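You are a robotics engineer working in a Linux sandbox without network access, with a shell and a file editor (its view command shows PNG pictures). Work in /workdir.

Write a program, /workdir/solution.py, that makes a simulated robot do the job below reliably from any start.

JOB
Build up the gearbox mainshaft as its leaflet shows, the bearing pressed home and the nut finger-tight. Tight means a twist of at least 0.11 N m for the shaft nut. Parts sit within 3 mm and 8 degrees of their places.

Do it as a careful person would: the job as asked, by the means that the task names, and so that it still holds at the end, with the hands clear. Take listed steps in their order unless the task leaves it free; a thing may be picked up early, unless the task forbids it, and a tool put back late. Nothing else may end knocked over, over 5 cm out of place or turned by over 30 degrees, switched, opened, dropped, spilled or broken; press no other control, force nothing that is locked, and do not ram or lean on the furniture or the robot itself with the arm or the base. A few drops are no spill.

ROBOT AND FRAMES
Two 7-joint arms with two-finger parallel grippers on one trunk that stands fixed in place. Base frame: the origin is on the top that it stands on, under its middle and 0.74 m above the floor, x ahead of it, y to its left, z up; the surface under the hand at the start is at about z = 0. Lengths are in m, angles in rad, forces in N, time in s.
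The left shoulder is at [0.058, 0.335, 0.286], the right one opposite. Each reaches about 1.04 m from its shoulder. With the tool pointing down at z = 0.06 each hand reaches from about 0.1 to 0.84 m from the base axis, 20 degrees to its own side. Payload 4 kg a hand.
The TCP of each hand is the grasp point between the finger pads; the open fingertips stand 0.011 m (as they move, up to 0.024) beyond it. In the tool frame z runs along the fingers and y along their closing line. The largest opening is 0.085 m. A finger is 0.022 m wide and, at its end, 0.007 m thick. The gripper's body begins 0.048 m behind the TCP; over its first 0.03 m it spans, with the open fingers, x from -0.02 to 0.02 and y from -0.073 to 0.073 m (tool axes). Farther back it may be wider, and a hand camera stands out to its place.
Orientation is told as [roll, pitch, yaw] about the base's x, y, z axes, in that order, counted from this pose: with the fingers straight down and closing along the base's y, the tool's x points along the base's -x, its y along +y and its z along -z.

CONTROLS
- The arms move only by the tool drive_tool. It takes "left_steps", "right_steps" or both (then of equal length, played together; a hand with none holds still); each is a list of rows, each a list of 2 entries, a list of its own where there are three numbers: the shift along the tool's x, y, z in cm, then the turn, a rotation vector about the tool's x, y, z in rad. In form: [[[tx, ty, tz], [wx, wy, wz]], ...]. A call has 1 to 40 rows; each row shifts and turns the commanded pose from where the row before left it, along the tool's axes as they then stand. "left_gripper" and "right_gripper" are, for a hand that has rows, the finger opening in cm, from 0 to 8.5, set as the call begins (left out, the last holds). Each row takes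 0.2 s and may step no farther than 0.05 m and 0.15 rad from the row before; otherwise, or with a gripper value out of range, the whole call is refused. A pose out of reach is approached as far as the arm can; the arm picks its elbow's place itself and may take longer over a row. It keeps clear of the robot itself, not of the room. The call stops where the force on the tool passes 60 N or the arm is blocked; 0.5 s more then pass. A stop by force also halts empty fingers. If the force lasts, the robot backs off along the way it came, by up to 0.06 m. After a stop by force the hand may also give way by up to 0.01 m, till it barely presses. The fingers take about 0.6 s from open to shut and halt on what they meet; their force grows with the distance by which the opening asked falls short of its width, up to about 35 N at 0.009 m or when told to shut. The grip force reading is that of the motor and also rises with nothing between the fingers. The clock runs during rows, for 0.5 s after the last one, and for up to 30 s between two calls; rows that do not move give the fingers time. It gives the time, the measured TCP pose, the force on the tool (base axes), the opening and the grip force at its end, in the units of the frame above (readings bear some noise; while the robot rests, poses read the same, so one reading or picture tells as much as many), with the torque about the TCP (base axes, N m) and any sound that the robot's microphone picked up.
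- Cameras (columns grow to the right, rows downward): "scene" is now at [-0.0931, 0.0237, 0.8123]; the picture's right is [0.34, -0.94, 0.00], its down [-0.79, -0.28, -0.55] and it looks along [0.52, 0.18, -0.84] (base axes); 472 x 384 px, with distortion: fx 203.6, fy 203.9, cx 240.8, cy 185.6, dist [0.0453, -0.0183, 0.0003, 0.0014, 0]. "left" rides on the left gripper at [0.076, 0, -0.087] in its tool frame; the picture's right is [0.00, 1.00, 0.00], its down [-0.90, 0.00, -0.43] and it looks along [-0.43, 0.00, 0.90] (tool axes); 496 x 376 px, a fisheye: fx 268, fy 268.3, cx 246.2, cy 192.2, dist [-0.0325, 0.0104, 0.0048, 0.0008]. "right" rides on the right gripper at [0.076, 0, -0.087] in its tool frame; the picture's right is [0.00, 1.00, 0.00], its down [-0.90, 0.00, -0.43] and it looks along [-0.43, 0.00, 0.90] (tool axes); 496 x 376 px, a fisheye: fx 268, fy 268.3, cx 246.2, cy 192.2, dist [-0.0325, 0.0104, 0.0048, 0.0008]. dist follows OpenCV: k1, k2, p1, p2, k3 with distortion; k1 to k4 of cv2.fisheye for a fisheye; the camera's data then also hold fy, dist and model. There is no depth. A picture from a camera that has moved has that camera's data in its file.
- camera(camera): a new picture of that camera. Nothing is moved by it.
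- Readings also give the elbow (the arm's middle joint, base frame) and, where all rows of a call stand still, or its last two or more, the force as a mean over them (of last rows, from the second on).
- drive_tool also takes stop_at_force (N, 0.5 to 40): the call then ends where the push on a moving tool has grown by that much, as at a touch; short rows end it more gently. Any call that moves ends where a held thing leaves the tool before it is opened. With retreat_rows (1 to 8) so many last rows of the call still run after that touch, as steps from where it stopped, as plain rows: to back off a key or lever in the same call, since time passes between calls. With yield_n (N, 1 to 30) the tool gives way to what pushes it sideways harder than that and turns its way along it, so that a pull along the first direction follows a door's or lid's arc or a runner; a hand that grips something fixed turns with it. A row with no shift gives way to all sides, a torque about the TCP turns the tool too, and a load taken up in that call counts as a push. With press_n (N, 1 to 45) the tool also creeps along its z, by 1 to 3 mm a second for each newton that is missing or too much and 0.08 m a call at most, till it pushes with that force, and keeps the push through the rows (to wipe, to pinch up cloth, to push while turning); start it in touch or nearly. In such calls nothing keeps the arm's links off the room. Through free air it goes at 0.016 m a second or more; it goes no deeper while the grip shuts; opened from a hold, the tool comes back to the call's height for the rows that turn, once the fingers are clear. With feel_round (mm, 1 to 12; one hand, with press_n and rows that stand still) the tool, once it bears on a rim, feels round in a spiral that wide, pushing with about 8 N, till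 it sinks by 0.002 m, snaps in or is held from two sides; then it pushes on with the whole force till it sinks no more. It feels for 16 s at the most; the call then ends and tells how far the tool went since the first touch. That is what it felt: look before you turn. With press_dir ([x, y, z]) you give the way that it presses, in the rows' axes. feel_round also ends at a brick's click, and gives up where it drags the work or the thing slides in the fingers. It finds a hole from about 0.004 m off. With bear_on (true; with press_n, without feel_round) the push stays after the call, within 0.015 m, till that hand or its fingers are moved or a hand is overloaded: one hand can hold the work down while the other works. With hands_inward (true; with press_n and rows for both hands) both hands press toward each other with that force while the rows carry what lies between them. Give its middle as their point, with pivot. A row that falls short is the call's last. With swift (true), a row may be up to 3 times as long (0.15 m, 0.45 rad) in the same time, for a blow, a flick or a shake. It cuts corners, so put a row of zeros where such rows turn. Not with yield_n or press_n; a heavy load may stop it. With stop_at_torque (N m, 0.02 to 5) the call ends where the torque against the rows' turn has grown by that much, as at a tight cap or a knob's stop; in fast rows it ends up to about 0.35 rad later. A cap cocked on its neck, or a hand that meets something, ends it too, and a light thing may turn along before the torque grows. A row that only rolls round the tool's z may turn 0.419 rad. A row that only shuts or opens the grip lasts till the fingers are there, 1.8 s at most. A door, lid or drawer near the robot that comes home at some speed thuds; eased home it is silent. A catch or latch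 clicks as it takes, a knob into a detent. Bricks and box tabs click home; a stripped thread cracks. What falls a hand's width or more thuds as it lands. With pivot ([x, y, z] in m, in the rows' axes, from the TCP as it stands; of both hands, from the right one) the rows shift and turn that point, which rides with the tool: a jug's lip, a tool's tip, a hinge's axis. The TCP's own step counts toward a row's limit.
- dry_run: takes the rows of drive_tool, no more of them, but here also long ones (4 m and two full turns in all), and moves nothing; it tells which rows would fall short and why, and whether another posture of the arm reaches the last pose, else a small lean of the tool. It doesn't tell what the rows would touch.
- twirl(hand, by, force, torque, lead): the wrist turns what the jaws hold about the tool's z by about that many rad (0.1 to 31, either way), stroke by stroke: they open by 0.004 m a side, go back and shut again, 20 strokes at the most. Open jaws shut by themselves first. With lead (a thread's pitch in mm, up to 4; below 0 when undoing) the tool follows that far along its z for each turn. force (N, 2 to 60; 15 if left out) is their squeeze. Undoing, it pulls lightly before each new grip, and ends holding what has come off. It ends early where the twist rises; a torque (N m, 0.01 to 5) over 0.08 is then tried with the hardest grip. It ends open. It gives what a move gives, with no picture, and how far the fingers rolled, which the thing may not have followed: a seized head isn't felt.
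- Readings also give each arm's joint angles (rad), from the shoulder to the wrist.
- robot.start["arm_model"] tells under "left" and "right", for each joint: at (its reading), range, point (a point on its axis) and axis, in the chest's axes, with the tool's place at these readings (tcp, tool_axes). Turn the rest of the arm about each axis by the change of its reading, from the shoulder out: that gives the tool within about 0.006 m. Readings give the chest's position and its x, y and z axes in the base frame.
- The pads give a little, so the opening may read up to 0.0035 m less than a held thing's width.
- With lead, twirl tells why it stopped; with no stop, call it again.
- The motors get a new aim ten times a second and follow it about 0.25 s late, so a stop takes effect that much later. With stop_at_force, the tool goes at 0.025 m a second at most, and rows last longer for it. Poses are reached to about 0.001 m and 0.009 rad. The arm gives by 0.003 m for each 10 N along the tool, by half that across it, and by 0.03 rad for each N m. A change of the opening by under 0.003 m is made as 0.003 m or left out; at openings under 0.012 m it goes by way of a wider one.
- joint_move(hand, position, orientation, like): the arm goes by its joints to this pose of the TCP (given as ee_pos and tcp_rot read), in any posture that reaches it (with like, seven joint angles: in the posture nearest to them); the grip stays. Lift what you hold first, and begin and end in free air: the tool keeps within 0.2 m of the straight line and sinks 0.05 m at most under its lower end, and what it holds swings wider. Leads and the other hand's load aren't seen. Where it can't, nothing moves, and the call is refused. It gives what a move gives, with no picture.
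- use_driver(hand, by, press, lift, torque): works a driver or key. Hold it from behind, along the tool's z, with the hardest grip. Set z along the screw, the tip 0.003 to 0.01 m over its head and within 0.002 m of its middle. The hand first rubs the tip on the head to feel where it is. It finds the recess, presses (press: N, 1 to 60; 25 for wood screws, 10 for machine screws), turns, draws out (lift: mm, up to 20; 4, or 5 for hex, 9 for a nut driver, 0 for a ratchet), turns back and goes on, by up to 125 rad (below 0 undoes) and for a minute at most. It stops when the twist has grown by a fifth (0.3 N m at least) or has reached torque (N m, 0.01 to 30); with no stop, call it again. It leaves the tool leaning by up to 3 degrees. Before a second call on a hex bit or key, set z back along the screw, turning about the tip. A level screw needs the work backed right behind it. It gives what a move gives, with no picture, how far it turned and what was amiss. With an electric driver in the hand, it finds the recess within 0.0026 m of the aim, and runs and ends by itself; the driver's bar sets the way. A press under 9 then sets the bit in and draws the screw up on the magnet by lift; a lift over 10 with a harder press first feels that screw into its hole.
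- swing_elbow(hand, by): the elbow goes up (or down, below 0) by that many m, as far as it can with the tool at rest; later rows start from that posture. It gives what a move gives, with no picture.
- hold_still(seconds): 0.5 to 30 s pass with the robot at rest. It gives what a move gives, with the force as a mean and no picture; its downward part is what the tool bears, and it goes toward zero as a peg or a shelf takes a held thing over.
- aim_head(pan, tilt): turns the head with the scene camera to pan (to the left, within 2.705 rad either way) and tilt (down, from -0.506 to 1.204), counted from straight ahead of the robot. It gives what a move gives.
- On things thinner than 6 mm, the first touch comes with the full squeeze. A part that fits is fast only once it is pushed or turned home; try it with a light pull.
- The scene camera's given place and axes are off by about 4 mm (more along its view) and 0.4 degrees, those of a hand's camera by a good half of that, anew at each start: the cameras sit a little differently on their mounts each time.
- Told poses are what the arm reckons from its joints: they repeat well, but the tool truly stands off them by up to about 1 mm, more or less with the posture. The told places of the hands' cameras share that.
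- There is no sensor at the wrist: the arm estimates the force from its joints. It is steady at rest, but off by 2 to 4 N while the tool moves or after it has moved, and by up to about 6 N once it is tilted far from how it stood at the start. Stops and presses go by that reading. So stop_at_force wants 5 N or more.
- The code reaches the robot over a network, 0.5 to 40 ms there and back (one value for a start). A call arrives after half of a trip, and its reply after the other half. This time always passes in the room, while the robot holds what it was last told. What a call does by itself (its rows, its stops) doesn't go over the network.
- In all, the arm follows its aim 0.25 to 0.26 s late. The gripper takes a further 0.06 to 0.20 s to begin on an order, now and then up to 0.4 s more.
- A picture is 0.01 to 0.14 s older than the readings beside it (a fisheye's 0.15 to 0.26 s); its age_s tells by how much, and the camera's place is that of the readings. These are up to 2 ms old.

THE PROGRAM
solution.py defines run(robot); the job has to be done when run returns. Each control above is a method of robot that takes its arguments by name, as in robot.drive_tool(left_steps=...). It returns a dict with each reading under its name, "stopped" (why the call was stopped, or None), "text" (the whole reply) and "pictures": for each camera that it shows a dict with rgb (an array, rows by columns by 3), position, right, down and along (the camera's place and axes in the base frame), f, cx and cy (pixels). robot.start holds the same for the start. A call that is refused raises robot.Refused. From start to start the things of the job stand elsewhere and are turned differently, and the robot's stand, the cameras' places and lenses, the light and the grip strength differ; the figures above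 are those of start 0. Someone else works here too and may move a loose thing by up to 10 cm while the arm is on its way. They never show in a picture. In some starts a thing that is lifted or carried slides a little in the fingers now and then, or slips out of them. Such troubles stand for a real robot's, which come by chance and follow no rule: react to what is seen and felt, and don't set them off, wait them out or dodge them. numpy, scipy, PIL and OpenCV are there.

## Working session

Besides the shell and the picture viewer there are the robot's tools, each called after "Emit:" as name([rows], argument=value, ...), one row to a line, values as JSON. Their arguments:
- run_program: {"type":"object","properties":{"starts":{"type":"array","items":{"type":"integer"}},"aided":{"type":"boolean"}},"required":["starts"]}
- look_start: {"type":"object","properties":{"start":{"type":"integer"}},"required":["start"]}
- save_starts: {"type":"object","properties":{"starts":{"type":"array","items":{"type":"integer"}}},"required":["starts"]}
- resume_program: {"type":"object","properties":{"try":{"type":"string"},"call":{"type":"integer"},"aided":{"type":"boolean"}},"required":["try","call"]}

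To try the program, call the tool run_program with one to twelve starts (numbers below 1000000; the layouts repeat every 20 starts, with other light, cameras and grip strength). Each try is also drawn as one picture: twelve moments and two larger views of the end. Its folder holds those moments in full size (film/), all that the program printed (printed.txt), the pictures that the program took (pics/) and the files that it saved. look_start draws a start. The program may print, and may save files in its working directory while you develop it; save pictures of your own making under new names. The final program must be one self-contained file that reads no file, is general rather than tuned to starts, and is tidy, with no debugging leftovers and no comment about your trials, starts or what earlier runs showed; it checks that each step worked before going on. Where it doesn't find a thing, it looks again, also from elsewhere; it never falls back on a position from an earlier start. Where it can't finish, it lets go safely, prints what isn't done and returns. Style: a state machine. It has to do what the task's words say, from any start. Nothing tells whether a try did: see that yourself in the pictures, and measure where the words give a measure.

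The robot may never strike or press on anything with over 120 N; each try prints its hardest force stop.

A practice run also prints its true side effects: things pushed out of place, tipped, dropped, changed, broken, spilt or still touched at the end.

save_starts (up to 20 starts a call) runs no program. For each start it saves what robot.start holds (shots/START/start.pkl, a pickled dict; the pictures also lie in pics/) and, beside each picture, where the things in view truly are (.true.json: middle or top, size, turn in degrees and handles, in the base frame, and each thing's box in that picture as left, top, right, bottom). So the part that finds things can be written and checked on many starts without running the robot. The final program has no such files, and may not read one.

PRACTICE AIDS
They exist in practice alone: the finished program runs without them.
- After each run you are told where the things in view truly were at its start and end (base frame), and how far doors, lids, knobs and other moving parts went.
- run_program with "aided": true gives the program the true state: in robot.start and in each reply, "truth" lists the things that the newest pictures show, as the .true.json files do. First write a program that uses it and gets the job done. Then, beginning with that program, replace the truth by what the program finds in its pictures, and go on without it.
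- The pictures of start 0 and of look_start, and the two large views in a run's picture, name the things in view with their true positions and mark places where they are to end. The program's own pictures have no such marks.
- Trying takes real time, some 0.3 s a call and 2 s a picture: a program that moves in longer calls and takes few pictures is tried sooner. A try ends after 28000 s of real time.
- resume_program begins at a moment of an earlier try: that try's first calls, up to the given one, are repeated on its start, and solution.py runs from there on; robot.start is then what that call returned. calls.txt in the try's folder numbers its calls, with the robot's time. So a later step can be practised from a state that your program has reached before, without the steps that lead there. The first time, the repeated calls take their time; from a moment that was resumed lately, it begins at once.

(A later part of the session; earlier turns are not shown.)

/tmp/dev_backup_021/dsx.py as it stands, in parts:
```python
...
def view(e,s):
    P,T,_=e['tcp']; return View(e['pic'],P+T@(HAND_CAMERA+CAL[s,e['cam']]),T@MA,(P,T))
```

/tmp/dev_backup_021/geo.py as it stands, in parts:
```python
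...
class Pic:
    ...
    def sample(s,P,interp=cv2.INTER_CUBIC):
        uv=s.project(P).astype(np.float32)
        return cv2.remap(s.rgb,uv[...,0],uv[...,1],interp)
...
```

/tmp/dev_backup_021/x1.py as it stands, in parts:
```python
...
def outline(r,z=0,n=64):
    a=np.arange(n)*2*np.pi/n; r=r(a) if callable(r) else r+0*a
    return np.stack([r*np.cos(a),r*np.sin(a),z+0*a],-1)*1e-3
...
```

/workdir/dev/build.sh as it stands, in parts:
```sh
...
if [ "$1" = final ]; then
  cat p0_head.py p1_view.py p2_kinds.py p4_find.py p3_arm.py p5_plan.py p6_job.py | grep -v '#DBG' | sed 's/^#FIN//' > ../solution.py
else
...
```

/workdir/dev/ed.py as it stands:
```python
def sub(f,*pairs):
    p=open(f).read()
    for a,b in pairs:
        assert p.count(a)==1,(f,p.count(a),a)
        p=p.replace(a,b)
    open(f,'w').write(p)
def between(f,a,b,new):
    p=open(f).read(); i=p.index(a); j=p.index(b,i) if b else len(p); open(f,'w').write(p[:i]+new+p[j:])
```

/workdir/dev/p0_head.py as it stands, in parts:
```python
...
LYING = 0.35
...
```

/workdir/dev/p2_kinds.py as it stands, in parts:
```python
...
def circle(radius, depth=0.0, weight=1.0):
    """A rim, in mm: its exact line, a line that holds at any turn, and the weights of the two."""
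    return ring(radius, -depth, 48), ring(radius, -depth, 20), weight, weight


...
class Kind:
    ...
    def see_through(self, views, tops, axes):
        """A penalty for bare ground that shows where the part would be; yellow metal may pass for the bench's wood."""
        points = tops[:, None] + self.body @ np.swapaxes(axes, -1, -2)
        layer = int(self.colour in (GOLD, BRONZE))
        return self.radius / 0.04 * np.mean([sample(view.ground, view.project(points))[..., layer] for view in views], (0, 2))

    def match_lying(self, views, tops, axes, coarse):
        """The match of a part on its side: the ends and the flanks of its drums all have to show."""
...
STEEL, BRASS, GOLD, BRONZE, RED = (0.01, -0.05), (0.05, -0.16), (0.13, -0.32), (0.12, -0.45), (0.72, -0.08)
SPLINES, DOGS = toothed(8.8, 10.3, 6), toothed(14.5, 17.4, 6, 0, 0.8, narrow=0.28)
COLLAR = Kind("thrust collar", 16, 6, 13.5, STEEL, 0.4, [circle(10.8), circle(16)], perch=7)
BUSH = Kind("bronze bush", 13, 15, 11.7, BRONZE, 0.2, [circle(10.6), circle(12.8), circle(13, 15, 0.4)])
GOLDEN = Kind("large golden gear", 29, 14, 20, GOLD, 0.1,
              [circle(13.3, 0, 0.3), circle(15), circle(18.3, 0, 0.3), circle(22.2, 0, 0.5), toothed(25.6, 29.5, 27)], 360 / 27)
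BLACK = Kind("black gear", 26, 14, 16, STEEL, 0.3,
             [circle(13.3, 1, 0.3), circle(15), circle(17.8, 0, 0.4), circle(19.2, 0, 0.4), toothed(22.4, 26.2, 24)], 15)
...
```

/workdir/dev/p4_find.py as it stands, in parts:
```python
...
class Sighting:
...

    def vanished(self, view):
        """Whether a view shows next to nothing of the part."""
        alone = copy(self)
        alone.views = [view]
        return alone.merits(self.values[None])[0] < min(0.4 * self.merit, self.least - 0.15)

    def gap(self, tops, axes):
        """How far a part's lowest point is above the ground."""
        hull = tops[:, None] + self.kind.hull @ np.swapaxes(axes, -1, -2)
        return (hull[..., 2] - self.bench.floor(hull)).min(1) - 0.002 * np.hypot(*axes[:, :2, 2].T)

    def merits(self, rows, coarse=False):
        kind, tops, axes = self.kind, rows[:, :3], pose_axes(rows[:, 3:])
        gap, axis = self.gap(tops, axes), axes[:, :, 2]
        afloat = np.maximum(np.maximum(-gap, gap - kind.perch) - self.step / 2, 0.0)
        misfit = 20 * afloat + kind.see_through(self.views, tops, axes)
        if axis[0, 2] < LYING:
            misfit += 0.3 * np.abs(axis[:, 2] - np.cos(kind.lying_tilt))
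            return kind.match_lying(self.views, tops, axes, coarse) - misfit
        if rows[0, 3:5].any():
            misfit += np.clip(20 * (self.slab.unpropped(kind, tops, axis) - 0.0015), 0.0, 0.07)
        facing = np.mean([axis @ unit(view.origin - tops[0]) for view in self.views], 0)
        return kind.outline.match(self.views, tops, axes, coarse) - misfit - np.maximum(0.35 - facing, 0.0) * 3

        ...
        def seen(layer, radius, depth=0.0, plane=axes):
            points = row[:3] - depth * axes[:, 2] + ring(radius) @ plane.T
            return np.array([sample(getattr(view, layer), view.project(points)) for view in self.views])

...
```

```bash
cd /workdir/dev; cat p3_arm.py p5_plan.py
```

```text
class Arm:
    """One arm with its gripper and camera. Every move starts from the measured pose."""

    def __init__(self, robot, side):
        self.robot, self.side, self.sign = robot, side, 1 if side == "left" else -1
        model = robot.start["arm_model"][side]
        self.shoulder = np.array(model["point"][1]) + robot.start["chest position"]
        self.roll_sense = np.sign(model["axis"][6][2])
        self.eye, self.open_pictures = HAND_CAMERA, []
        self.read(robot.start)

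    def read(self, reply):
        self.reply = reply
        self.position = np.array(reply[self.side + "_ee_pos"])
        turn = Rotation.from_euler("xyz", reply[self.side + "_tcp_rot"]).as_matrix()
        self.axes = turn @ TOOL_AT_REST
        self.opening = reply[self.side + "_finger_gap"]
        self.joints = reply[self.side + "_joint angles"]
        self.roll = self.roll_sense * self.joints[6]

    def look(self):
        reply = self.robot.camera(camera=self.side)
        picture = reply["pictures"][self.side]
        if self.opening > WIDE_OPEN - 0.001 and len(self.open_pictures) < 5:
            self.open_pictures.append(picture)
            self.eye = find_eye(self.open_pictures)
        record(self, reply)  #DBG
        return View(picture, self.position + self.axes @ self.eye, self.axes @ HAND_CAMERA_AXES, (self.position, self.axes))

    def polar(self, position, axes):
        """Bearing, distance and height of the wrist from the shoulder."""
        wrist = position - WRIST_TO_TCP * axes[:, 2] - self.shoulder
        return np.array([np.arctan2(wrist[1], wrist[0]), np.hypot(wrist[0], wrist[1]), wrist[2]])

    def roll_at(self, position, axes):
        return wrap(split_axes(axes)[0] - self.polar(position, axes)[0])

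    def reaches(self, position, axes):
        bearing, out, height = self.polar(position, axes)
        return (0.258 < np.hypot(out, height) < 0.715 and out > 0.165 and abs(bearing) < 1.9
                and abs(self.roll_at(position, axes)) < 2.5)

    def wound_up(self):
        """Whether the joints of the shoulder have turned far against each other."""
        return abs(self.joints[0] + self.sign * self.polar(self.position, self.axes)[0]) > 1.3

    def unwind(self, position, axes):
        """Goes by the joints to a pose, in the plain posture with the elbow up."""
        plain = [-self.sign * self.polar(position, axes)[0], 0.4, 0.0, 1.4, 0.0, 1.35, 0.0]
        orientation = Rotation.from_matrix(axes @ TOOL_AT_REST).as_euler("xyz")
        self.read(self.robot.joint_move(hand=self.side, position=position.tolist(), orientation=orientation.tolist(), like=plain))

    def within_reach(self, position, nearest, farthest):
        """The place drawn in or pushed out until its distance from the shoulder suits."""
        offset = (position - self.shoulder) * [1, 1, 0]
        return position - offset + unit(offset) * np.clip(np.linalg.norm(offset), nearest, farthest)

    def line(self, position, axes, step=0.04, start=None):
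        """Poses along a straight line."""
        origin, origin_axes = start or (self.position, self.axes)
        turn = rotation_vector(axes @ origin_axes.T)
        count = int(max(np.linalg.norm(position - origin) / step, np.linalg.norm(turn) / 0.13)) + 1
        return [(origin + s * (position - origin), rotation(s * turn) @ origin_axes)
                for s in np.arange(1, count + 1) / count]

    def arc(self, start, end):
        """Poses along a way round the shoulder on which the wrist does not wind up."""
        first, last = (np.r_[self.polar(p, a)[:2], p[2], self.roll_at(p, a), split_axes(a)[1]] for p, a in (start, end))
        first[3] = self.roll + wrap(first[3] - self.roll)
        for count in range(1, 80):
            poses = []
            for bearing, out, height, roll, *lean in np.linspace(first, last, count + 1):
                a = rotation(lean) @ tool_axes(bearing + roll)
                p = self.shoulder + out * np.array([np.cos(bearing), np.sin(bearing), 0.0]) + WRIST_TO_TCP * a[:, 2]
                poses.append((np.r_[p[:2], height], a))
            if all(np.linalg.norm(q - p) < 0.045 and np.trace(a.T @ b) > 1 + 2 * np.cos(0.14)
                   for (p, a), (q, b) in pairwise(poses)):
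                break
        return poses[1:]

    def route(self, position, axes, height):
        """Poses that go up to a height, across, and down."""
        first, last = (np.r_[p[:2], max(p[2], height)] for p in (self.position, position))
        return (self.line(first, self.axes) + self.arc((first, self.axes), (last, axes))
                + self.line(position, axes, start=(last, axes)))

    def steps(self, poses):
        rows = [[(100 * a.T @ (q - p)).tolist(), rotation_vector(a.T @ b).tolist()]
                for (p, a), (q, b) in pairwise([(self.position, self.axes)] + poses)]
        return {self.side + "_steps": rows}

    def can_play(self, poses):
        sparse = poses[::-(len(poses) // 40 + 1)][::-1]
        try:
            return dry_log(self.robot.dry_run(**self.steps(sparse))["text"], poses)  #DBG
#FIN            return "fall short" not in self.robot.dry_run(**self.steps(sparse))["text"]
        except self.robot.Refused:
            return False

    def drive(self, poses, opening=None, **options):
        """Plays the poses; returns whether the last one was reached."""
        if opening is not None:
            options[self.side + "_gripper"] = 100 * float(np.clip(opening, 0.0, WIDE_OPEN))
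        for first in range(0, len(poses), 40):
            self.read(self.robot.drive_tool(**self.steps(poses[first:first + 40]), **options))
            heard(self)  #DBG
            if self.reply["stopped"] or "out of reach" in self.reply["text"]:
                return False
        return True

    def move(self, position, axes, step=0.04, **options):
        """Goes straight to a pose and lets the arm come to rest."""
        return self.drive(self.line(position, axes, step) + [(position, axes)], **options)

    def feel(self, position, axes):
        """Goes slowly to a pose, but no farther than to a touch."""
        return self.drive(self.line(position, axes, 0.004), stop_at_force=6)

    def twirl(self, angle):
        """Turns the held nut along its thread; returns how far it turned and whether the twist stopped it."""
        self.read(self.robot.twirl(hand=self.side, by=angle, lead=NUT_PITCH * np.sign(angle), torque=NUT_TWIST))
        return self.reply["fingers rolled"], "twist" in (self.reply["stopped"] or "")

    def wait(self, rows=2, **options):
        self.drive([(self.position, self.axes)] * rows, **options)


Grasp = namedtuple("Grasp", "position axes hover top frame clearance")


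def hand_points(opening):
    """Points on the fingers, the gripper's body, the camera and the wrist, in tool axes."""
    tip, inner = fingertip(opening), opening / 2
    flanks = [(0.011, inner + thickness, tip - back) for thickness, back in
              ((0.0, 0.0), (0.004, 0.0), (0.008, 0.0), (0.0, 0.01), (0.009, 0.01), (0.013, 0.02))]
    flanks += [(0.016, inner + 0.022, tip - 0.035), (0.02, 0.02, -0.048)]
    flanks += [(0.02, max(inner + 0.03, 0.06), z) for z in (-0.048, -0.063, -0.078)]
    points = [(x, side * y, z) for width, y, z in flanks for side in (-1, 1) for x in (-width, 0.0, width)]
    points += [(x, y, z) for x in (0.05, 0.076, 0.1) for y in (-0.024, 0.0, 0.024) for z in (-0.075, -0.11)]
    return np.vstack([points] + [ring(0.046, z, 10)[1:] for z in np.arange(-0.3, -0.07, 0.03)])


class Clearance:
    """Rates poses of a hand by how near they come to what may stand on the bench."""

    def __init__(self, bench, shaft, spared=None):
        heights = np.maximum(bench.heights, np.float32(0.022) * (bench.clutter > 0.35))
        margins = bench.plate.margins(bench.cells)
        on_plate = margins.max(0) < 0.003
        heights[on_plate] = (PLATE_TOP + 0.006) * (margins.min(0)[on_plate] > -0.02)
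        if spared:
            heights[bench.around(spared.centre, spared.kind.radius + 0.005) & (heights < TALLEST)] = 0.0
        along_edge = np.abs(bench.mat.off(bench.cells)) < 0.005
        heights[along_edge] = cv2.morphologyEx(heights, cv2.MORPH_OPEN, disc(2))[along_edge]
        heights[bench.around(shaft, 0.031)] = SHAFT_TOP + 0.004
        self.bench, self.maps = bench, np.dstack([cv2.dilate(heights, disc(cells)) for cells in (0, 2, 5)])

    def cost(self, positions, axes, opening):
        points = positions[:, None] + hand_points(opening) @ np.swapaxes(axes, 1, 2)
        heights = self.bench.under(self.maps, points)
        depths = np.clip((heights - points[..., 2:]) / 0.01, 0.0, 1.0) * (heights > 0)
        sunk = np.maximum(self.bench.floor(points) - points[..., 2], 0.0).max(1)
        return depths.sum(1) @ (1.0, 0.25, 0.05) + 10000 * sunk

    def route(self, arm, position, axes):
        """A way to a pose that passes over everything tall."""
        poses = arm.route(position, axes, CARRY_HEIGHT)
        under = np.array([p + ring(0.06, count=8) for p, _ in poses])
        tall = (self.bench.under(self.maps[..., 2], under) >= TALLEST) & (under[..., 0] > self.bench.mat.centre[0] + 0.15)
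        return arm.route(position, axes, TALLEST + 0.045) if tall.any() else poses


class Hold:
    """How a part sits in a hand: its top's place in tool axes, the tool's tilt against its axis, and its turn."""

    def __init__(self, kind, top, tilt, turn):
        self.kind, self.top, self.tilt, self.turn = kind, top, tilt, turn
        self.foot = top - kind.height * np.array([np.sin(tilt), 0.0, -np.cos(tilt)])

    @classmethod
    def after_closing(cls, kind, top, frame, position, axes):
        """The hold once the pads have centred a part and squared it up."""
        local = axes.T @ frame
        tilt = np.arctan2(local[0, 2], -local[2, 2])
        upright = tool_axes(0.0, tilt) @ local
        return cls(kind, axes.T @ (top - position) * [1, 0, 1], tilt, np.arctan2(upright[1, 0], upright[0, 0]))

    def remeasured(self, views):
        """The hold as the hand's own pictures show it, and their match."""
        views, believed = [view.from_hand() for view in views], np.r_[self.top, self.tilt, self.turn]

        def merits(rows, coarse=False):
            axes = rotation(-rows[:, 3:4] * [0, 1, 0]) @ tool_axes(0.0) @ rotation(rows[:, 4:] * UP)
            change = np.linalg.norm((rows - believed) / (0.005, 0.004, 0.01, 0.15, 1.0), axis=1)
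            return self.kind.outline.match(views, rows[:, :3], axes, coarse) - 0.15 * np.tanh(change)

        slides = believed + [[x, 0.0, z, tilt, 0.0] for x, z in lattice(0.014, 0.0015) for tilt in np.arange(-3, 4) * 0.2]
        fits = []
        for start in (believed, *slides[np.argsort(-merits(slides, True))[:3]]):
            start, _ = climb(lambda rows: merits(rows, True), start, [0.001, 0.0003, 0.001, 0.05, 0.0], 4)
            fits.append(climb(merits, start, [0.0005, 0.0003, 0.0007, 0.03, 0.06 * bool(self.kind.period)]))
        values, match = max(fits, key=lambda fit: fit[1])
        return Hold(self.kind, values[:3], *values[3:]), match

    def pose(self, foot, heading):
        """The pose of the tool that has the part upright with its foot at a place."""
        axes = tool_axes(heading, self.tilt)
        return foot - axes @ self.foot, axes

    def resting(self, spot, heading):
        """The pose of the tool that puts the part down: upright, or on its side if it is upside down."""
        if self.kind is not UPTURNED:
            return self.pose(spot, heading)
        axes = tool_axes(heading, self.tilt - np.sign(self.tilt) * self.kind.lying_tilt)
        return spot + (self.kind.radius - 0.002) * UP - axes @ (self.top + self.foot) / 2, axes


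def grasp_options(part):
    """Poses from which the pads close across a part's diameter, with the tool's tilt against its axis."""
    kind, options = part.kind, []
    tilts = {0.0, *(sign * tilt for sign in (-1, 1) for tilt in (0.2, 0.4, 0.6, 0.8, 1.0, min(part.tilt, 1.0)))}
    if kind is UPTURNED:
        tilts = {-0.8, -0.6, 0.6, 0.8}
    frames = [(part.top, part.axes)]
    if part.axes[2, 2] < LYING and kind is not DOUBLE:
        frames.append((2 * part.centre - part.top, part.axes * [1, -1, -1]))
    for top, frame in frames:
        downhill = np.arctan2(-frame[2, 1], -frame[2, 0]) if part.tilt and kind is not NUT else 0.0
        for heading in downhill + np.arange(0, 2 * np.pi - 0.01, np.pi / 3 if kind is NUT else np.pi / 12):
            for tilt in tilts:
                axes = frame @ tool_axes(heading, tilt)
                for shift in {0.0, 0.007 * np.sign(tilt)}:
                    deepest = kind.bite - (0.011 - abs(shift)) * abs(np.sin(tilt))
                    for shallower in (0.0, 0.002, 0.004):
                        if axes[2, 2] < -0.4 and deepest - shallower > 0.0025:
                            touch = top - (deepest - shallower) * frame[:, 2]
                            position = touch + axes @ [shift, 0.0, -fingertip(kind.grip)]
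                            options.append((position, axes, tilt, 0.008 / (deepest - shallower), top, frame))
    return options
```

```bash
cd /workdir/dev; sed -n 1,290p p6_job.py
```

```text
STEPS = ((COLLAR, 0.058), (BUSH, 0.064), (GOLDEN, 0.064), (COLLAR, 0.079), (DOUBLE, 0.085), (COLLAR, 0.119),
         (BUSH, 0.125), (BLACK, 0.125), (SMALL, 0.140), (COLLAR, 0.154), (BEARING, 0.162), (SLEEVE, 0.173), (NUT, 0.183))
MOST_SETBACKS, MOST_PLANS = 24, 60


class Job:
    """The state machine: each state is a method that does one thing, checks it and returns the next state."""

    def __init__(self, robot):
        self.robot = robot
        self.arms = [Arm(robot, "left"), Arm(robot, "right")]
        self.arm, self.step, self.setbacks, self.surveys = self.arms[0], 0, 0, 0
        self.mat = self.bench = self.known = self.shaft = self.spline_turn = self.heading = None
        self.part = self.grasp = self.hold = self.width = self.hangs_at = None
        self.candidates, self.doubted, self.felt_home = {}, [], False

    @property
    def kind(self):
        return STEPS[self.step][0]

    @property
    def seat(self):
        return STEPS[self.step][1]

    def run(self):
        state = self.find_mat
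        while state:
            note(self, state)  #DBG
            try:
                state = state()
            except self.robot.Refused as refusal:
                state = self.setback(f"a move was refused: {refusal}", self.set_down if self.hold else self.survey)

    def setback(self, why, state):
        """Counts a thing that went wrong in this step and names the state that tries again."""
        print(f"{self.kind.name}: {why}")
        say("SETBACK", why)  #DBG
        self.setbacks += 1
        return state if self.setbacks <= MOST_SETBACKS else self.give_up

    def park(self, arm):
        """Takes an arm out of the way, and into a plain posture."""
        place = arm.within_reach(np.array([0.28, self.mat[1] + 0.6 * arm.sign, 0.38]), 0.33, 0.56)
        axes = tool_axes(arm.polar(place, tool_axes(0.0))[0])
        if np.linalg.norm(place - arm.position) > 0.02:
            arm.drive(arm.route(place, axes, 0.33))
        if arm.wound_up() and arm.position[2] > 0.3:
            say("unwind", arm.side, arm.position, arm.joints)  #DBG
            arm.unwind(place, axes)
            say("unwound", arm.position, arm.joints, arm.reply["stopped"])  #DBG

    def use(self, arm):
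        if arm is not self.arm:
            self.park(self.arm)
            self.arm = arm

    def travel(self, clearance, position, axes, **options):
        return self.arm.drive(clearance.route(self.arm, position, axes) + [(position, axes)], **options)

    def first_playable(self, clearance, plans):
        """The first of the plans (an arm, the poses it is to pass, anything else) that its arm can play."""
        failed = []
        for plan in plans:
            arm, poses = plan[:2]
            position, axes = poses[-1]
            if any(arm is other and np.linalg.norm(position - p) < 0.02 and np.linalg.norm(axes - a) < 0.33
                   for other, p, a in failed) or not all(arm.reaches(*pose) for pose in poses):
                continue
            self.use(arm)
            playable = arm.can_play(clearance.route(arm, *poses[0]) + poses[1:])
            if not playable and arm.wound_up():
                self.park(arm)
                playable = arm.can_play(clearance.route(arm, *poses[0]) + poses[1:])
            if playable:
                if failed: say("tried", len(failed))  #DBG
                return plan
            failed.append((arm, position, axes))
            if len(failed) == MOST_PLANS:
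                break
        say("none playable", len(failed))  #DBG
        return None

    # Finding things

    def find_mat(self):
        for pan in (0.35, 0.35, -0.2, 0.9):
            self.robot.aim_head(pan=pan, tilt=1.05)
            picture = self.robot.camera(camera="scene")["pictures"]["scene"]
            view = View(picture, picture["position"], camera_axes(picture))
            cells = np.stack(np.meshgrid(np.arange(0.05, 0.7, 0.004), np.arange(-0.7, 0.9, 0.004), MAT_TOP), -1)[:, :, 0]
            red, green, blue = np.moveaxis(sample(view.rgb, view.project(cells)), -1, 0)
            patch = cells[largest_patch(cv2.morphologyEx(np.uint8((green > 1.2 * red) & (green > 1.05 * blue)),
                                                         cv2.MORPH_OPEN, disc(1)))]
            if len(patch) > 800:
                parked, self.mat = self.mat is not None, (patch.min(0) + patch.max(0)) / 2
                for arm in self.arms:
                    self.park(arm)
                if parked:
                    break
        return self.give_up if self.mat is None else self.survey

    def survey(self):
        """Pictures of the mat and its surroundings from above, from other places each time."""
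        spread = (1.0, 1.3, 0.8, 1.55)[self.surveys % 4]
        self.surveys += 1
        views, toward_left = [], self.arm.sign < 0
        if self.arm.wound_up():
            self.park(self.arm)
        for column, across in enumerate(np.linspace(-0.33, 0.33, 4)[::1 if toward_left else -1]):
            for ahead, tilt in ((-0.1, 0.0), (0.13, 0.3))[::-1 if column % 2 else 1]:
                place = np.r_[self.mat[:2] + (ahead, across * spread), 0.29]
                self.use(self.arms[int(place[1] < 0)])
                place, axes = self.arm.within_reach(place, 0.19 + 0.3 * tilt, 0.63), tool_axes(0.0, tilt)
                self.arm.drive(self.arm.route(place, axes, 0.29) + [(place, axes)], opening=WIDE_OPEN)
                views.append(self.arm.look())
        bench = Bench(views, self.known)
        roundest = bench.cells.reshape(-1, 3)[np.argmax(bench.roundness(0.056) * bench.floors)]
        shaft, turn, match = max((find_stand(bench, guess) for guess in (roundest, self.shaft) if guess is not None),
                                 key=lambda fit: fit[2])
        say("stand", shaft, turn, match, bench.mat.centre, bench.mat.half)  #DBG
        if match < 0.25:
            return self.setback("the shaft's stand is not seen", self.survey)
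        bench.add_plate(shaft, turn)
        self.bench, self.known, self.candidates = bench, self.known or bench, {}
        self.shaft, self.spline_turn = shaft, turn + np.pi / 2
        return self.choose

    def sight(self, views, place, reach):
        """The part that is due as the views show it round a place, either way up."""
        kinds = (DOUBLE, UPTURNED) if self.kind is DOUBLE else (self.kind,)
        return max((Sighting(kind, views, self.bench, place, reach) for kind in kinds), key=lambda part: part.merit)

    def doubts(self, part):
        """How often what lies there has failed to be the part that is due."""
        return sum(np.linalg.norm((part.centre - place)[:2]) < 0.007 for place in self.doubted)

    def choose(self):
        """Takes the likeliest part of the kind that is due among those not looked at yet."""
        kind, bench = self.kind, self.bench
        if kind not in self.candidates:
            places = [place for place in bench.places(kind, 18) if np.linalg.norm((place - self.shaft)[:2]) > 0.035]
            seen = [self.sight(bench.views_of(place), place, 0.008) for place in places if bench.views_of(place)]
            self.candidates[kind] = sorted(seen, key=lambda part: part.merit + 0.4 * part.novelty - 0.2 * self.doubts(part))
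            say("candidates", [(round(float(part.merit), 2), round(float(part.novelty), 1)) if part.novelty else round(float(part.merit), 2) for part in self.candidates[kind][::-1][:5]])  #DBG
        if not self.candidates[kind]:
            return self.setback("not found", self.survey)
        self.part = self.candidates[kind].pop()
        return self.inspect

    def reject(self, why):
        """Turns to the next candidate, every few times after a new survey."""
        self.doubted.append(self.part.centre)
        return self.setback(why, self.survey if len(self.doubted) % 4 == 1 else self.choose)

    def doubt(self, why):
        """Looks at the candidate anew, unless it has failed before."""
        if self.doubts(self.part):
            return self.reject(why)
        self.doubted.append(self.part.centre)
        return self.setback(why, self.inspect)

    def inspect(self):
        """Looks straight at the part's face from nearby, with the hand that is to take it."""
        part, grasp = self.part, self.plan_grasp(self.arms)
        if not grasp:
            return self.reject("out of reach")
        clearance, plans = Clearance(self.bench, self.shaft), []
        frame = rotation(swing(UP, part.axes[:, 2]) * min(1.0, 0.4 / (part.tilt + 1e-9)) * (part.axes[2, 2] > LYING))
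        for heading, tilt, distance in product(np.arange(24) * np.pi / 12, (0.0, 0.25, 0.5), (0.14, 0.17, 0.21, 0.27)):
            for lean in ((0.0, 0.0, 0.0), *ring(0.3, count=4)[1:]):
                axes = frame @ rotation(lean) @ tool_axes(heading, tilt)
                position = part.top + distance * (frame @ rotation(lean))[:, 2] - axes @ HAND_CAMERA
                effort = (12 * distance + 4 * tilt + 8 * np.linalg.norm(lean)
                          + 0.2 * np.linalg.norm(axes - grasp.axes) + 9 * (axes[2, 2] > -0.6))
                plans.append((position, axes, effort))
        positions, axes, efforts = map(np.array, zip(*plans))
        order = np.argsort(efforts + clearance.cost(positions, axes, WIDE_OPEN))
        plan = self.first_playable(clearance, ((self.arm, [(positions[i], axes[i])]) for i in order))
        if not plan or not self.travel(clearance, *plan[1][0], opening=WIDE_OPEN):
            return self.reject("no way to look at it")
        view = self.arm.look()
        self.bench.carve(view)
        seen = self.sight([view], part.centre, 0.012)
        say("look", *against_truth(seen))  #DBG
        if seen.merit < seen.least or self.outmatched(seen):
            gone = sample(view.ground, view.project(part.centre + ring(0.8 * self.kind.radius)))[:, 0].mean() > 0.7
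            return self.setback("has been moved", self.survey) if gone else self.reject("something else lies there")
        self.part = seen
        return self.approach

    def outmatched(self, part):
        """Whether a part of about that size that is due later, lying flat, fits the pictures better."""
        later = {kind for kind, _ in STEPS[self.step:]} - {self.kind}
        rivals = (Sighting(kind, part.views, self.bench, part.centre, 0.004) for kind in later
                  if abs(kind.radius - self.kind.radius) < 0.0045)
        return any(rival.tilt < 0.25 and rival.merit > max(rival.least, part.merit) + 0.03 for rival in rivals)

    # Taking a part

    def works_over_shaft(self, arm):
        return np.linalg.norm((self.shaft - arm.shoulder)[:2]) < 0.6

    def plan_grasp(self, arms, steadiness=0.15):
        """The best way for one of the arms to take the part; steadiness weighs against turning the hand."""
        part, kind = self.part, self.part.kind
        clearance, options = Clearance(self.bench, self.shaft, part), grasp_options(part)
        positions, axes, tilts, shallowness = (np.array([option[i] for option in options]) for i in range(4))
        hovers = positions - 0.06 * axes[:, :, 2]
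        costs = 0.1 * clearance.cost(positions, axes, kind.grip)
        for places, share in ((positions, 1.0), ((positions + hovers) / 2, 0.5), (hovers, 0.5)):
            costs += share * clearance.cost(places, axes, kind.opening)
        costs += 2 * shallowness + 2 * (tilts != 0) + np.abs(tilts) + 8 * (1 + axes[:, 2, 2])
        ranked = []
        for arm in arms:
            effort = 0.4 * (arm is not self.arm) + 2 * (not self.works_over_shaft(arm))
            effort += 20 * max(np.linalg.norm((part.centre - arm.shoulder)[:2]) - 0.6, 0.0)
            turning = steadiness * np.linalg.norm(axes - arm.axes, axis=(1, 2))
            ranked += [(cost, i, arm) for i, cost in enumerate(costs + effort + turning)]
        plan = self.first_playable(clearance, ((arm, [(hovers[i], axes[i]), (positions[i], axes[i])], i)
                                               for _, i, arm in sorted(ranked, key=lambda entry: entry[0])))
        if not plan:
            return None
        i = plan[2]
        say("grasp", self.arm.side, positions[i], "heading", round(split_axes(axes[i])[0], 2), "tilt", round(tilts[i], 2), "lean", round(np.arccos(min(1, -axes[i][2, 2])), 2), "cost", round(costs[i], 1))  #DBG
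        return Grasp(positions[i], axes[i], hovers[i], *options[i][4:], clearance)

    def approach(self):
        """Hovers over the part, and measures it again from there."""
        arm, views = self.arm, self.part.views
        for steadiness in (0.15, 1.0, 3.0, 9.0):
            self.grasp = grasp = self.plan_grasp([arm], steadiness)
            if not grasp:
                return self.setback("out of this hand's reach", self.inspect)
            away, turn = np.linalg.norm(grasp.hover - arm.position), np.linalg.norm(grasp.axes - arm.axes)
            if len(views) > 1 and away < 0.02 and turn < 0.4:
                return self.take
            line = arm.line(grasp.hover, grasp.axes) + [(grasp.hover, grasp.axes)]
            crowding = grasp.clearance.cost(*map(np.array, zip(*line)), arm.opening).max()
            if crowding < 1 and away < 0.15 and turn < 1.5 and arm.can_play(line):
                arrived = arm.drive(line, opening=self.kind.opening)
            else:
                arrived = self.travel(grasp.clearance, grasp.hover, grasp.axes, opening=self.kind.opening)
            if not arrived:
                return self.setback("the way to it is barred", self.inspect)
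            views = [views[0], arm.look()]
            seen = self.sight(views, self.part.centre, 0.005)
            say("hover", *against_truth(seen))  #DBG
            if seen.merit < 0.6 * seen.least or seen.vanished(views[1]):
                return self.doubt("is not as it was seen")
            self.part = seen
        return self.doubt("its pose stays unsure")

    def take(self):
        """Feels down to the part, grips it and lifts it."""
        arm, grasp, kind = self.arm, self.grasp, self.part.kind
        along = grasp.axes[:, 2]
        arm.move(grasp.position - 0.045 * along, grasp.axes, 0.015)
        arm.move(grasp.position - 0.022 * along, grasp.axes, 0.015)
        if arm.feel(grasp.position - 0.01 * along, grasp.axes):
            arm.feel(grasp.position, grasp.axes)
        if (grasp.position - arm.position) @ along > 0.003:
            for side in (-1, 1):
                tip = arm.position + arm.axes @ [0.0, side * (kind.opening / 2 + 0.004), fingertip(kind.opening)]
                self.bench.clutter[self.bench.around(tip, 0.008)] = 1.0
            arm.move(grasp.hover, grasp.axes, 0.015)
            return self.setback("a finger met something", self.inspect)
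        arm.wait(opening=0.0)
        self.width = arm.opening
        if not kind.grip - 0.0035 < self.width < kind.grip + 0.003:
            say("closed", arm.opening)  #DBG
            arm.wait(opening=kind.opening)
            arm.move(grasp.hover, grasp.axes, 0.015)
            return self.doubt("the grip is not as wide as the part")
        self.known = self.bench
        self.bench.clear(self.part.centre, kind.radius + 0.004)
        self.hold = Hold.after_closing(kind, grasp.top, grasp.frame, arm.position, arm.axes)
        say("closed", arm.opening, "off", 1000 * (arm.position - grasp.position), "hold", 1000 * self.hold.top, round(self.hold.tilt, 3))  #DBG
        arm.move(arm.position + 0.008 * (grasp.frame[:, 2] if self.part.tilt < 1 else UP), arm.axes, 0.004)
        arm.move(grasp.hover + 0.008 * UP, grasp.axes, 0.015)
        if self.slipped():
            return self.recover
        squarely = not self.part.tilt and abs(self.hold.tilt) < 0.1
        return self.aim if squarely and self.works_over_shaft(arm) else self.set_down

    def slipped(self):
        return self.arm.opening < self.width - 0.003

    def recover(self):
        """After a slip in free air: stands the part down if the fingers still have it, else looks for it."""
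        self.arm.wait()
```

```bash
cd /workdir/dev; sed -n 290,540p p6_job.py; cat dbg.py; cat c7.py; cat zv.py; cat ed.py
```

```text
        self.arm.wait()
        self.width = self.arm.opening
        if self.width > 0.006:
            return self.setback("sits askew in the fingers", self.set_down)
        self.hold = None
        return self.setback("slipped out of the fingers", self.survey)

    def set_down(self):
        """Stands the held part on the mat, where it can be taken squarely."""
        spot = self.stand_on_mat()
        if spot is None:
            return self.recover if self.slipped() else self.give_up
        self.part, self.setbacks = self.part.stood_at(spot), self.setbacks + 1
        return self.inspect if self.setbacks <= MOST_SETBACKS else self.give_up

    def stand_on_mat(self):
        """Puts the held part upright on the roomiest spot of the mat, and returns that spot."""
        arm, hold, bench, kind = self.arm, self.hold, self.bench, self.kind
        clearance = Clearance(bench, self.shaft)
        free = np.uint8((clearance.maps[..., 0] == 0) & (bench.floors == MAT_TOP))
        room = (cv2.distanceTransform(free, cv2.DIST_L2, 5) * bench.STEP)[::8, ::8].ravel()
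        spots = bench.cells[::8, ::8].reshape(-1, 3)
        easy = np.any([np.abs(np.linalg.norm((spots - taker.shoulder)[:, :2], axis=1) - 0.43) < 0.17
                       for taker in self.arms if self.works_over_shaft(taker)], 0)
        worth = np.minimum(room, 0.06) - 0.03 * ~easy
        options = [(spots[i], *hold.resting(spots[i], heading), worth[i]) for i in np.flatnonzero(room > kind.radius + 0.006)
                   for heading in np.arange(12) * np.pi / 6]
        if not options:
            return None
        spots, positions, axes, worth = map(np.array, zip(*options))
        costs = clearance.cost(positions + 0.002 * UP, axes, kind.opening) - 100 * worth
        costs += 0.1 * np.linalg.norm(axes - arm.axes, axis=(1, 2)) + np.linalg.norm(positions - arm.position, axis=1)
        plan = self.first_playable(clearance, ((arm, [(positions[i] + 0.04 * UP, axes[i]), (positions[i], axes[i])], spots[i])
                                               for i in np.argsort(costs)))
        if not plan:
            return None
        _, (above, (position, axes)), spot = plan
        say("set down", spot)  #DBG
        if not self.travel(clearance, *above) or self.slipped():
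            return None
        if arm.feel(position + 0.01 * UP, axes):
            arm.feel(position - 0.008 * UP, axes)
        arm.wait(opening=kind.opening)
        self.hold = None
        arm.move(arm.position - 0.06 * axes[:, 2], axes, 0.015)
        return spot

    # Putting it on the shaft

    def aim(self):
        """Measures the shaft's tip and the part in the hand from beside the shaft."""
        arm, clearance, plans = self.arm, Clearance(self.bench, self.shaft), []
        first = self.spline_turn - self.hold.turn if self.kind in SPLINED else 0.0
        for heading in first + np.arange(6) * np.pi / 3:
            axes = tool_axes(heading)
            poses = [(self.shaft + UP * 0.053 - axes[:, 0] * back, axes) for back in (0.076, 0.03)]
            poses += [(np.r_[self.shaft[:2], z], axes) for z in (0.24, LOWEST_OVER_SHAFT)]
            plans.append((arm, poses, heading))
        plan = self.first_playable(clearance, sorted(plans, key=lambda plan: abs(abs(arm.roll_at(*plan[1][2])) - 1.0)))
        if not plan:
            return self.setback("this hand can't reach the shaft", self.set_down)
        _, poses, self.heading = plan
        views = []
        for pose in poses[:2]:
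            arrived = arm.move(*pose) if views else self.travel(clearance, *pose)
            if self.slipped():
                return self.recover
            if not arrived:
                return self.setback("the way to the shaft is barred", self.aim)
            views.append(arm.look())
        tip, match = find_tip(views, self.shaft)
        say("tip", 1000 * (tip - true_shaft()), round(match, 2))  #DBG
        if match < 0.15:
            self.stand_on_mat()
            return self.give_up if self.hold else self.setback("the shaft's tip is not where it was", self.survey)
        hold, match = self.hold.remeasured(views)
        in_hand(self, hold, match)  #DBG
        if self.kind in SPLINED:
            self.heading -= hold.turn - self.hold.turn
        self.shaft, self.hold = tip, hold
        if abs(hold.tilt) > 0.15 or abs(hold.top[0]) > 0.006:
            return self.setback("has slid in the fingers", self.set_down)
        return self.thread

    def nudges(self):
        """Shifts and turns to try, the likeliest first."""
        turns = [(np.zeros(3), turn) for turn in (0.14, -0.14, 0.28, -0.28, 0.42, -0.42, 0.52) if self.kind in SPLINED]
        near, far = ([(shift, 0.0) for shift in ring(radius, count=6)[1:]] for radius in (0.0012, 0.0024))
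        return [(np.zeros(3), 0.0)] + turns[:2] + near + turns[2:] + far

    def pose_on_shaft(self, height, shift=0.0, turn=0.0):
        return self.hold.pose(self.shaft + shift + UP * (height - SHAFT_TOP), self.heading + turn)

    def thread(self):
        """Lowers the part over the shaft; where it catches, it is lifted, nudged and lowered again."""
        arm, hold, kind = self.arm, self.hold, self.kind
        rest = self.seat + {BEARING: 0.001, NUT: 0.009}.get(kind, 0.0)
        lowest = max(rest - 0.003, LOWEST_OVER_SHAFT - hold.foot[2])
        height, self.felt_home = SHAFT_TOP + 0.002, False
        for nudge in self.nudges():
            arm.move(*self.pose_on_shaft(height + 0.006, *nudge), 0.02)
            arm.move(*self.pose_on_shaft(height + 0.003, *nudge), 0.002)
            for stage in [z for z in (0.186, 0.166) if lowest + 0.006 < z < height] + [lowest]:
                if self.slipped() or not arm.feel(*self.pose_on_shaft(stage, *nudge)):
                    break
            if self.slipped():
                return self.setback("slipped out over the shaft", self.release)
            height = (arm.position + arm.axes @ hold.foot)[2] - self.shaft[2] + SHAFT_TOP
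            say("foot at", round(1000 * height, 1), "of", round(1000 * max(rest, lowest), 1), "nudge", 1000 * nudge[0], nudge[1])  #DBG
            if height < max(rest, lowest) + 0.0025:
                self.felt_home = True
                return self.tighten if kind is NUT else self.release
            arm.move(*self.pose_on_shaft(height + 0.004, *nudge), 0.002)
        arm.move(*self.pose_on_shaft(SHAFT_TOP + 0.015), 0.01)
        return self.setback("does not go on", self.set_down)

    def release(self):
        self.arm.wait(opening=self.kind.opening)
        self.hold = None
        return self.press if self.kind is BEARING and self.felt_home else self.check

    def over_shaft(self, height, heading):
        """The pose of the tool straight over the shaft, with the TCP at a height."""
        return self.shaft + UP * (height - SHAFT_TOP), tool_axes(heading)

    def come_over_shaft(self):
        """Brings the empty hand over the shaft's tip, unless it is there already."""
        if np.linalg.norm((self.arm.position - self.shaft)[:2]) > 0.01:
            self.travel(Clearance(self.bench, self.shaft), *self.over_shaft(0.24, self.heading), opening=self.kind.opening)

    def press(self):
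        """Pushes the bearing home with a fingertip on either side of the shaft."""
        arm, top = self.arm, self.seat + BEARING.height + fingertip(PRESS_OPENING)
        self.come_over_shaft()
        arm.move(*self.over_shaft(top + 0.012, self.heading), 0.01)
        arm.wait(opening=PRESS_OPENING)
        arm.move(*self.over_shaft(top + 0.007, self.heading), 0.002)
        arm.feel(*self.over_shaft(top - 0.004, self.heading))
        touch = arm.position[2]
        for force in (35, 45):
            arm.wait(10, press_n=force)
            say("pressed", force, "touch", round(1000 * (touch - top), 1), "sank", round(1000 * (touch - arm.position[2]), 2), "snap" in arm.reply["text"])  #DBG
            self.felt_home = "snap" in arm.reply["text"] or touch - arm.position[2] > 0.0009
            if self.felt_home:
                break
        arm.move(*self.over_shaft(top + 0.012, self.heading), 0.005, opening=PRESS_OPENING + 0.008)
        return self.check if self.felt_home else self.setback("does not go home", self.check)

    def tighten(self):
        """Runs the nut down until the twist rises, and tries that once more."""
        arm, turned, stops = self.arm, 0.0, 0
        seated = self.seat + NUT.height - NUT.bite + fingertip(NUT.grip)
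        if not self.hold:
            self.come_over_shaft()
            arm.move(*self.over_shaft(seated + self.hangs_at - self.seat, self.heading), 0.01)
        while stops < 2 and turned < 2 * NUT_TURN:
            rolled, stopped = arm.twirl(9)
            say("twirl", rolled, round(1000 * (arm.position[2] - seated - self.shaft[2] + SHAFT_TOP), 1), (1000 * (arm.position - self.shaft)[:2]).round(1), (arm.reply["stopped"] or "")[:50], true_nut(arm))  #DBG
            turned += max(rolled, 1.0)
            stops = stops * (rolled < 1.0) + stopped
            left = NUT_PITCH / 1000 * max(NUT_TURN - turned, 0.0) / (2 * np.pi)
            arm.move(*self.over_shaft(seated + left, split_axes(arm.axes)[0]), 0.004)
        arm.wait(opening=NUT.opening)
        self.hold, self.felt_home = None, stops == 2
        return self.check if self.felt_home else self.setback("does not come tight", self.check)

    def check(self):
        """Sees from the side at what height the part has come to rest on the shaft."""
        arm, kind, clearance, views = self.arm, self.kind, Clearance(self.bench, self.shaft), []
        heights = np.arange(self.seat - 0.002, SHAFT_TOP + 0.003, 0.001)
        low, seated, hanging = heights < self.seat + 0.0035, 0.0, 0.0
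        for turn in (0.0, 1.0, -1.0, 2.0, -2.0):
            axes = tool_axes(self.heading + turn)
            position = np.r_[self.shaft[:2], self.seat + kind.height + 0.06] + 0.07 * axes[:, 0]
            if seated > max(0.2, hanging) or len(views) == 3:
                break
            if self.first_playable(clearance, [(arm, [(position, axes)])]):
                self.travel(clearance, position, axes, opening=WIDE_OPEN)
                views.append(arm.look())
                match = match_on_shaft(kind, views, self.shaft, heights, 0.001 * len(views))
                seat_log(self, heights, match, low)  #DBG
                seated, hanging, self.hangs_at = match[low].max(), match[~low].max(), heights[match.argmax()]
        if hanging > max(0.2, seated + 0.04):
            return self.setback("hangs above its place", self.tighten if kind is NUT else self.jog)
        if self.felt_home or seated > 0.2 and kind not in (BEARING, NUT):
            return self.next_step
        if seated > 0.2:
            return self.press if kind is BEARING else self.tighten
        return self.setback("is not on the shaft", self.survey)

    def jog(self):
        """Squeezes a part that hangs on the shaft, which centres it, and turns it bit by bit until it drops."""
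        arm, kind, clearance, plans = self.arm, self.kind, Clearance(self.bench, self.shaft), []
        middle = self.shaft + UP * (self.hangs_at + kind.height - kind.drums[0, 1:].mean() - SHAFT_TOP)
        reach = fingertip(kind.grip) - 0.005
        tilt = 0.0 if middle[2] + reach > LOWEST_OVER_SHAFT else 1.0
        for first in self.heading + np.arange(6) * np.pi / 3:
            turns = [tool_axes(first + turn, tilt) for turn in np.arange(11) * 0.11]
            plans.append((arm, [(middle - (reach + 0.07) * turns[0][:, 2], turns[0])]
                          + [(middle - reach * axes[:, 2], axes) for axes in turns]))
        plan = self.first_playable(clearance, plans)
        if not plan or not self.travel(clearance, *plan[1][0], opening=kind.opening):
            return self.give_up
        arm.feel(*plan[1][1])
        for pose in plan[1][2:]:
            arm.wait(opening=0.0)
            hangs = arm.opening > kind.grip - 0.0035
            if hangs:
                arm.move(*pose)
            arm.wait(opening=kind.opening)
            if not hangs:
                break
        arm.move(arm.position - 0.07 * arm.axes[:, 2], arm.axes, 0.015)
        self.felt_home = False
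        return self.check

    def next_step(self):
        self.step, self.setbacks, self.doubted = self.step + 1, 0, []
        return self.choose if self.step < len(STEPS) else self.finish

    def finish(self):
        self.park(self.arm)
        print("The mainshaft is built up.")

    def give_up(self):
        """Puts down what the hand holds, clears the bench and tells what is left to do."""
        try:
            if self.hold:
                self.stand_on_mat()
            if self.mat is not None:
                self.park(self.arm)
        except self.robot.Refused as refusal:
            print(f"The hand could not be cleared: {refusal}")
        print("Not done: " + ", ".join(kind.name for kind, _ in STEPS[self.step:]))


def run(robot):
    try:  #DBG
        Job(robot).run()  #DBG
    finally:  #DBG
        dump()  #DBG
#FIN    Job(robot).run()
import pickle, time
np.set_printoptions(precision=3,suppress=True,linewidth=200)
LOG=[]; TRUTH=[None]; NOW={'state':'','step':0}; OUT=open('debug.txt','w'); T0=time.time(); JOB=[None]; HELD=[None]; PLACES={}
def say(*a): print('    ',*[np.round(x,3) if isinstance(x,(float,np.floating)) else (np.round(x,1) if isinstance(x,np.ndarray) and np.abs(x).max()>0.9 else x) for x in a],file=OUT,flush=True)
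def note(job,state):
    JOB[0]=job; NOW.update(state=state.__name__,step=job.step); print(f"[{job.step} {STEPS[min(job.step,12)][0].name}] {state.__name__} t={max(a.reply['t'] for a in job.arms):.0f} real={time.time()-T0:.0f} pic={len(LOG)}",file=OUT,flush=True)
def record(arm,reply):
    TRUTH[0]=reply.get('truth'); pic=dict(reply['pictures'][arm.side]); pic['rgb']=cv2.imencode('.png',np.asarray(pic['rgb']))[1]
    LOG.append(dict(NOW,cam=arm.side,pic=pic,truth=TRUTH[0],tcp=(arm.position,arm.axes,arm.opening),eye=arm.eye))
def heard(arm):
    r=arm.reply; extra=[l[:200] for l in r['text'].split('\n') if 'heard' in l or 'reach' in l]
    if extra or (r['stopped'] and "row's line" not in r['text']): say('!',arm.position,(r['stopped'] or '')[:160],extra)
    if r.get('truth'): TRUTH[0]=r['truth']
    h=JOB[0].hold; t=h and arm is JOB[0].arm and nearest(h.kind.name,arm.position)
    if not t: HELD[0]=None; return
    now=np.r_[1000*arm.axes.T@(np.array(t['centre'])-arm.position),t['tilt']-np.degrees(np.arccos(min(1,-arm.axes[2,2])))]
    if HELD[0] is not None and (np.linalg.norm((now-HELD[0])[:3])>2.2 or abs(now[3]-HELD[0][3])>4): say('SLID',HELD[0],'->',now,'at',arm.position,'gap',arm.opening); HELD[0]=now
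    if HELD[0] is None: HELD[0]=now
def nearest(name,p):
    T=[t for t in TRUTH[0] or [] if t['name']==name]
    return min(T,key=lambda t:np.linalg.norm(np.array(t['centre'])-p)) if T else None
def against_truth(S):
    LOG[-1]['sight']=(S.kind.name,S.values,S.merit); t=nearest(S.kind.name,S.centre)
    return ['merit',round(S.merit,2),S.centre,'tilt',round(np.degrees(S.tilt))]+(['err',(1000*(S.centre-t['centre'])).round(1),'true tilt',t['tilt']] if t else [])
def true_shaft():
    t=nearest('gearbox mainshaft',np.zeros(3)); return np.r_[t['centre'][:2],0.196] if t else np.zeros(3)
def true_nut(arm):
    TRUTH[0]=arm.reply.get('truth'); t=nearest('shaft nut',arm.position); return t and (t['foot_top_z'][0],t['yaw'])
def in_hand(job,new,match):
    h=job.hold; a=job.arm; LOG[-1]['hold']=(h.kind.name,h.top,h.tilt,h.turn); t=nearest(h.kind.name,a.position)
    say('hand',round(match,2),'change',(1000*(new.top-h.top)).round(1),np.degrees([new.tilt-h.tilt,new.turn-h.turn]).round(1),*(['true-new',(1000*(a.axes.T@(np.array(t['centre'])-a.position)-(new.top+new.foot)/2)).round(1),'tilt',t['tilt']] if t else []))
def seat_log(job,heights,match,seated):
    LOG[-1]['shaft']=job.shaft; k,z=STEPS[job.step]; t=nearest(k.name,np.r_[job.shaft[:2],z])
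    say('seat',*[f'{match[m].max():.2f}@{1000*(heights[m][match[m].argmax()]-z):+.0f}' for m in (seated,~seated)],*(['TRUE foot',t['foot_top_z'][0],'OK' if abs(t['foot_top_z'][0]-z)<0.0025 else 'WRONG',t['centre'],t['tilt']] if t else []))
def dump(): pickle.dump(LOG,open('log.pkl','wb'))

def dry_log(text,poses):
    ok='fall short' not in text
    if not ok: DRY.write(f"{NOW} {poses[-1][0]} h={split_axes(poses[-1][1])[0]:.2f} lean={split_axes(poses[-1][1])[1]} n={len(poses)} {text[:400]!r}\n"); DRY.flush()
    return ok
DRY=open('dry.txt','w')

from zv import *
import sys,time
from multiprocessing import Pool
cv2.setNumThreads(1)
def job(d):
    L=log(d); B=cached_bench(d,L); out=[]
    for i,e in enumerate(L):
        if e['state']=='inspect': first=e
        if e['state']!='approach' or 'sight' not in e: continue
        k=KN[e['sight'][0]]; p=first['sight'][1]; c=p[:3]-k.height/2*pose_axes(p[3:])[:,2]; V=[vw(first),vw(e)]
        T=[t for t in e['truth'] if t['name']==k.name and np.linalg.norm(t['centre']-c)<0.01]; t=T[0] if T else None
        S=Sighting(k,V,B,c,0.005); a=copy(S); a.views=V[1:]
        pts=S.top+k.body@S.axes.T; g=sample(V[1].ground,V[1].project(pts)).mean(0)
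        out.append(dict(d=d,i=i,kind=k.name,t=t,merit=S.merit,c=S.centre,tilt=np.degrees(S.tilt),alone=a.merits(S.values[None])[0],raw=k.outline.match(V[1:],S.top[None],S.axes[None])[0],facing=S.axes[:,2]@unit(V[1].origin-S.top),g=g[:2]))
    return out
if __name__=='__main__':
    D=[os.path.basename(os.path.dirname(f)) for p in sys.argv[1:] for f in sorted(glob.glob(f'/workdir/runs/{p}*/log.pkl'))]; t0=time.time()
    with Pool(2) as P: R=sum(P.map(job,D,1),[])
    pickle.dump(R,open('hover.pkl','wb')); print(len(R),time.time()-t0)
    for n in NAMES:
        G=[o for o in R if o['kind']==n and o['t']]; er=np.array([1000*(o['c']-o['t']['centre']) for o in G])
        print(n[-9:],len(G),'merit',np.sort([o['merit'] for o in G])[:3].round(2),'raw/facing',[f"{o['raw']:.2f}/{o['facing']:.2f}" for o in sorted(G,key=lambda o:o['raw'])[:3]],'g',np.max([o['g'] for o in G],0).round(2),'err',np.abs(er).max(0).round(1),'tilts',[(round(o['tilt']),o['t']['tilt']) for o in G if abs(o['tilt']-o['t']['tilt']%180)>5])
    for o in R:
        if not o['t']: print('absent',o['d'],o['kind'],round(o['merit'],2),round(o['raw'],2),o['g'].round(2))
from dsx import *
exec(src('p2_kinds','p4_find'))
KN={k.name:k for k in KINDS}
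def draw(v,k,values,half=0.04,n=260,c=None):
    top=values[:3]; uv=v.project(top if c is None else c); r=half/np.linalg.norm(top-v.origin)*268; z=n/2/r
    M=np.array([[z,0,n/2-z*uv[0]],[0,z,n/2-z*uv[1]]]); im=cv2.warpAffine(v.rgb,M,(n,n),flags=cv2.INTER_CUBIC)
    im=np.clip(im*min(2,150/im.mean()),0,255).astype(np.uint8)
    if k:
        for p in v.project(top+k.outline.lines[0]@pose_axes(values[3:]).T)[::2]:
            q=(M@np.r_[p,1]).round().astype(int); cv2.circle(im,(int(q[0]),int(q[1])),0,(255,0,255),-1)
    return im
def vw(e): P,T,_=e['tcp']; return View(e['pic'],P+T@e['eye'],T@HAND_CAMERA_AXES,(P,T))
def bench_of(V,known=None,shaft=None):
    B=Bench(V,known)
    l=B.cells.reshape(-1,3)[np.argmax(B.roundness(0.056)*B.floor(B.cells))] if not known else known.plate.centre
    tip,turn,m=find_stand(B,l); B.add_plate(tip,turn); B.tip,B.match=tip,m
    return B
def cached_bench(d,L):
    f=f'/tmp/bench_{d}.pkl'
    if not os.path.exists(f):
        B=bench_of([vw(e) for e in L if e['state'] in('survey0','survey')][:8]); B.views=[]; B.cells=B.cells.astype(np.float32); pickle.dump(B,open(f,'wb'))
    return pickle.load(open(f,'rb'))
KN['double sliding gearU']=UPTURNED
def sub(f,*pairs):
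    p=open(f).read()
    for a,b in pairs:
        assert p.count(a)==1,(f,p.count(a),a)
        p=p.replace(a,b)
    open(f,'w').write(p)
def between(f,a,b,new):
    p=open(f).read(); i=p.index(a); j=p.index(b,i) if b else len(p); open(f,'w').write(p[:i]+new+p[j:])
```

```bash
cd /workdir/dev; cat > /tmp/e1.py <<'EOF'
from ed import *
between('p4_find.py','    def vanished(self, view):','    def gap(self','''    def vanished(self, view):
        """Whether a view shows next to none of the part's edges, or bare ground in its stead."""
        kind, pose = self.kind, ([view], self.top[None], self.axes[None])
        match = kind.match_lying(*pose, False) if self.axes[2, 2] < LYING else kind.outline.match(*pose)
        return match[0] < 0.12 or kind.see_through(*pose)[0] > 0.6

''')
sub('p4_find.py',('20 * afloat + kind.see_through(self.views, tops, axes)','20 * afloat + kind.radius / 0.04 * kind.see_through(self.views, tops, axes)'))
sub('p2_kinds.py',('"""A penalty for bare ground that shows where the part would be; yellow metal may pass for the bench\'s wood."""','"""The share of bare ground that shows where the part would be; yellow metal may pass for the bench\'s wood."""'),
 ('return self.radius / 0.04 * np.mean([sample(view.ground','return np.mean([sample(view.ground'),
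 ('STEEL, 0.4, [circle(10.8)','STEEL, 0.34, [circle(10.8)'),
 ('20, GOLD, 0.1,','20, GOLD, 0.25,'),
 ('16, STEEL, 0.3,','16, STEEL, 0.25,'))
sub('p6_job.py',('if seen.merit < 0.6 * seen.least or seen.vanished(views[1]):','if seen.vanished(views[1]):'))
EOF
PYTHONPATH=. python3 /tmp/e1.py; ./build.sh; cat pr.sh; ls ../runs | tail -5
```

```text
1387 ../solution.py
#!/bin/bash
d=$(ls -d /workdir/runs/* | tail -1); grep -v '^           t=' $d/printed.txt | cut -c1-${1:-260} | awk '/=====/{if(n){print a[n-1]; n=0};print;next} /  truth/{a[n++]=$0; next} {if(n){print a[n-1]; n=0}; print} END{if(n)print a[n-1]}'
022_start115
022_start116
022_start117
022_start118
022_start119
```

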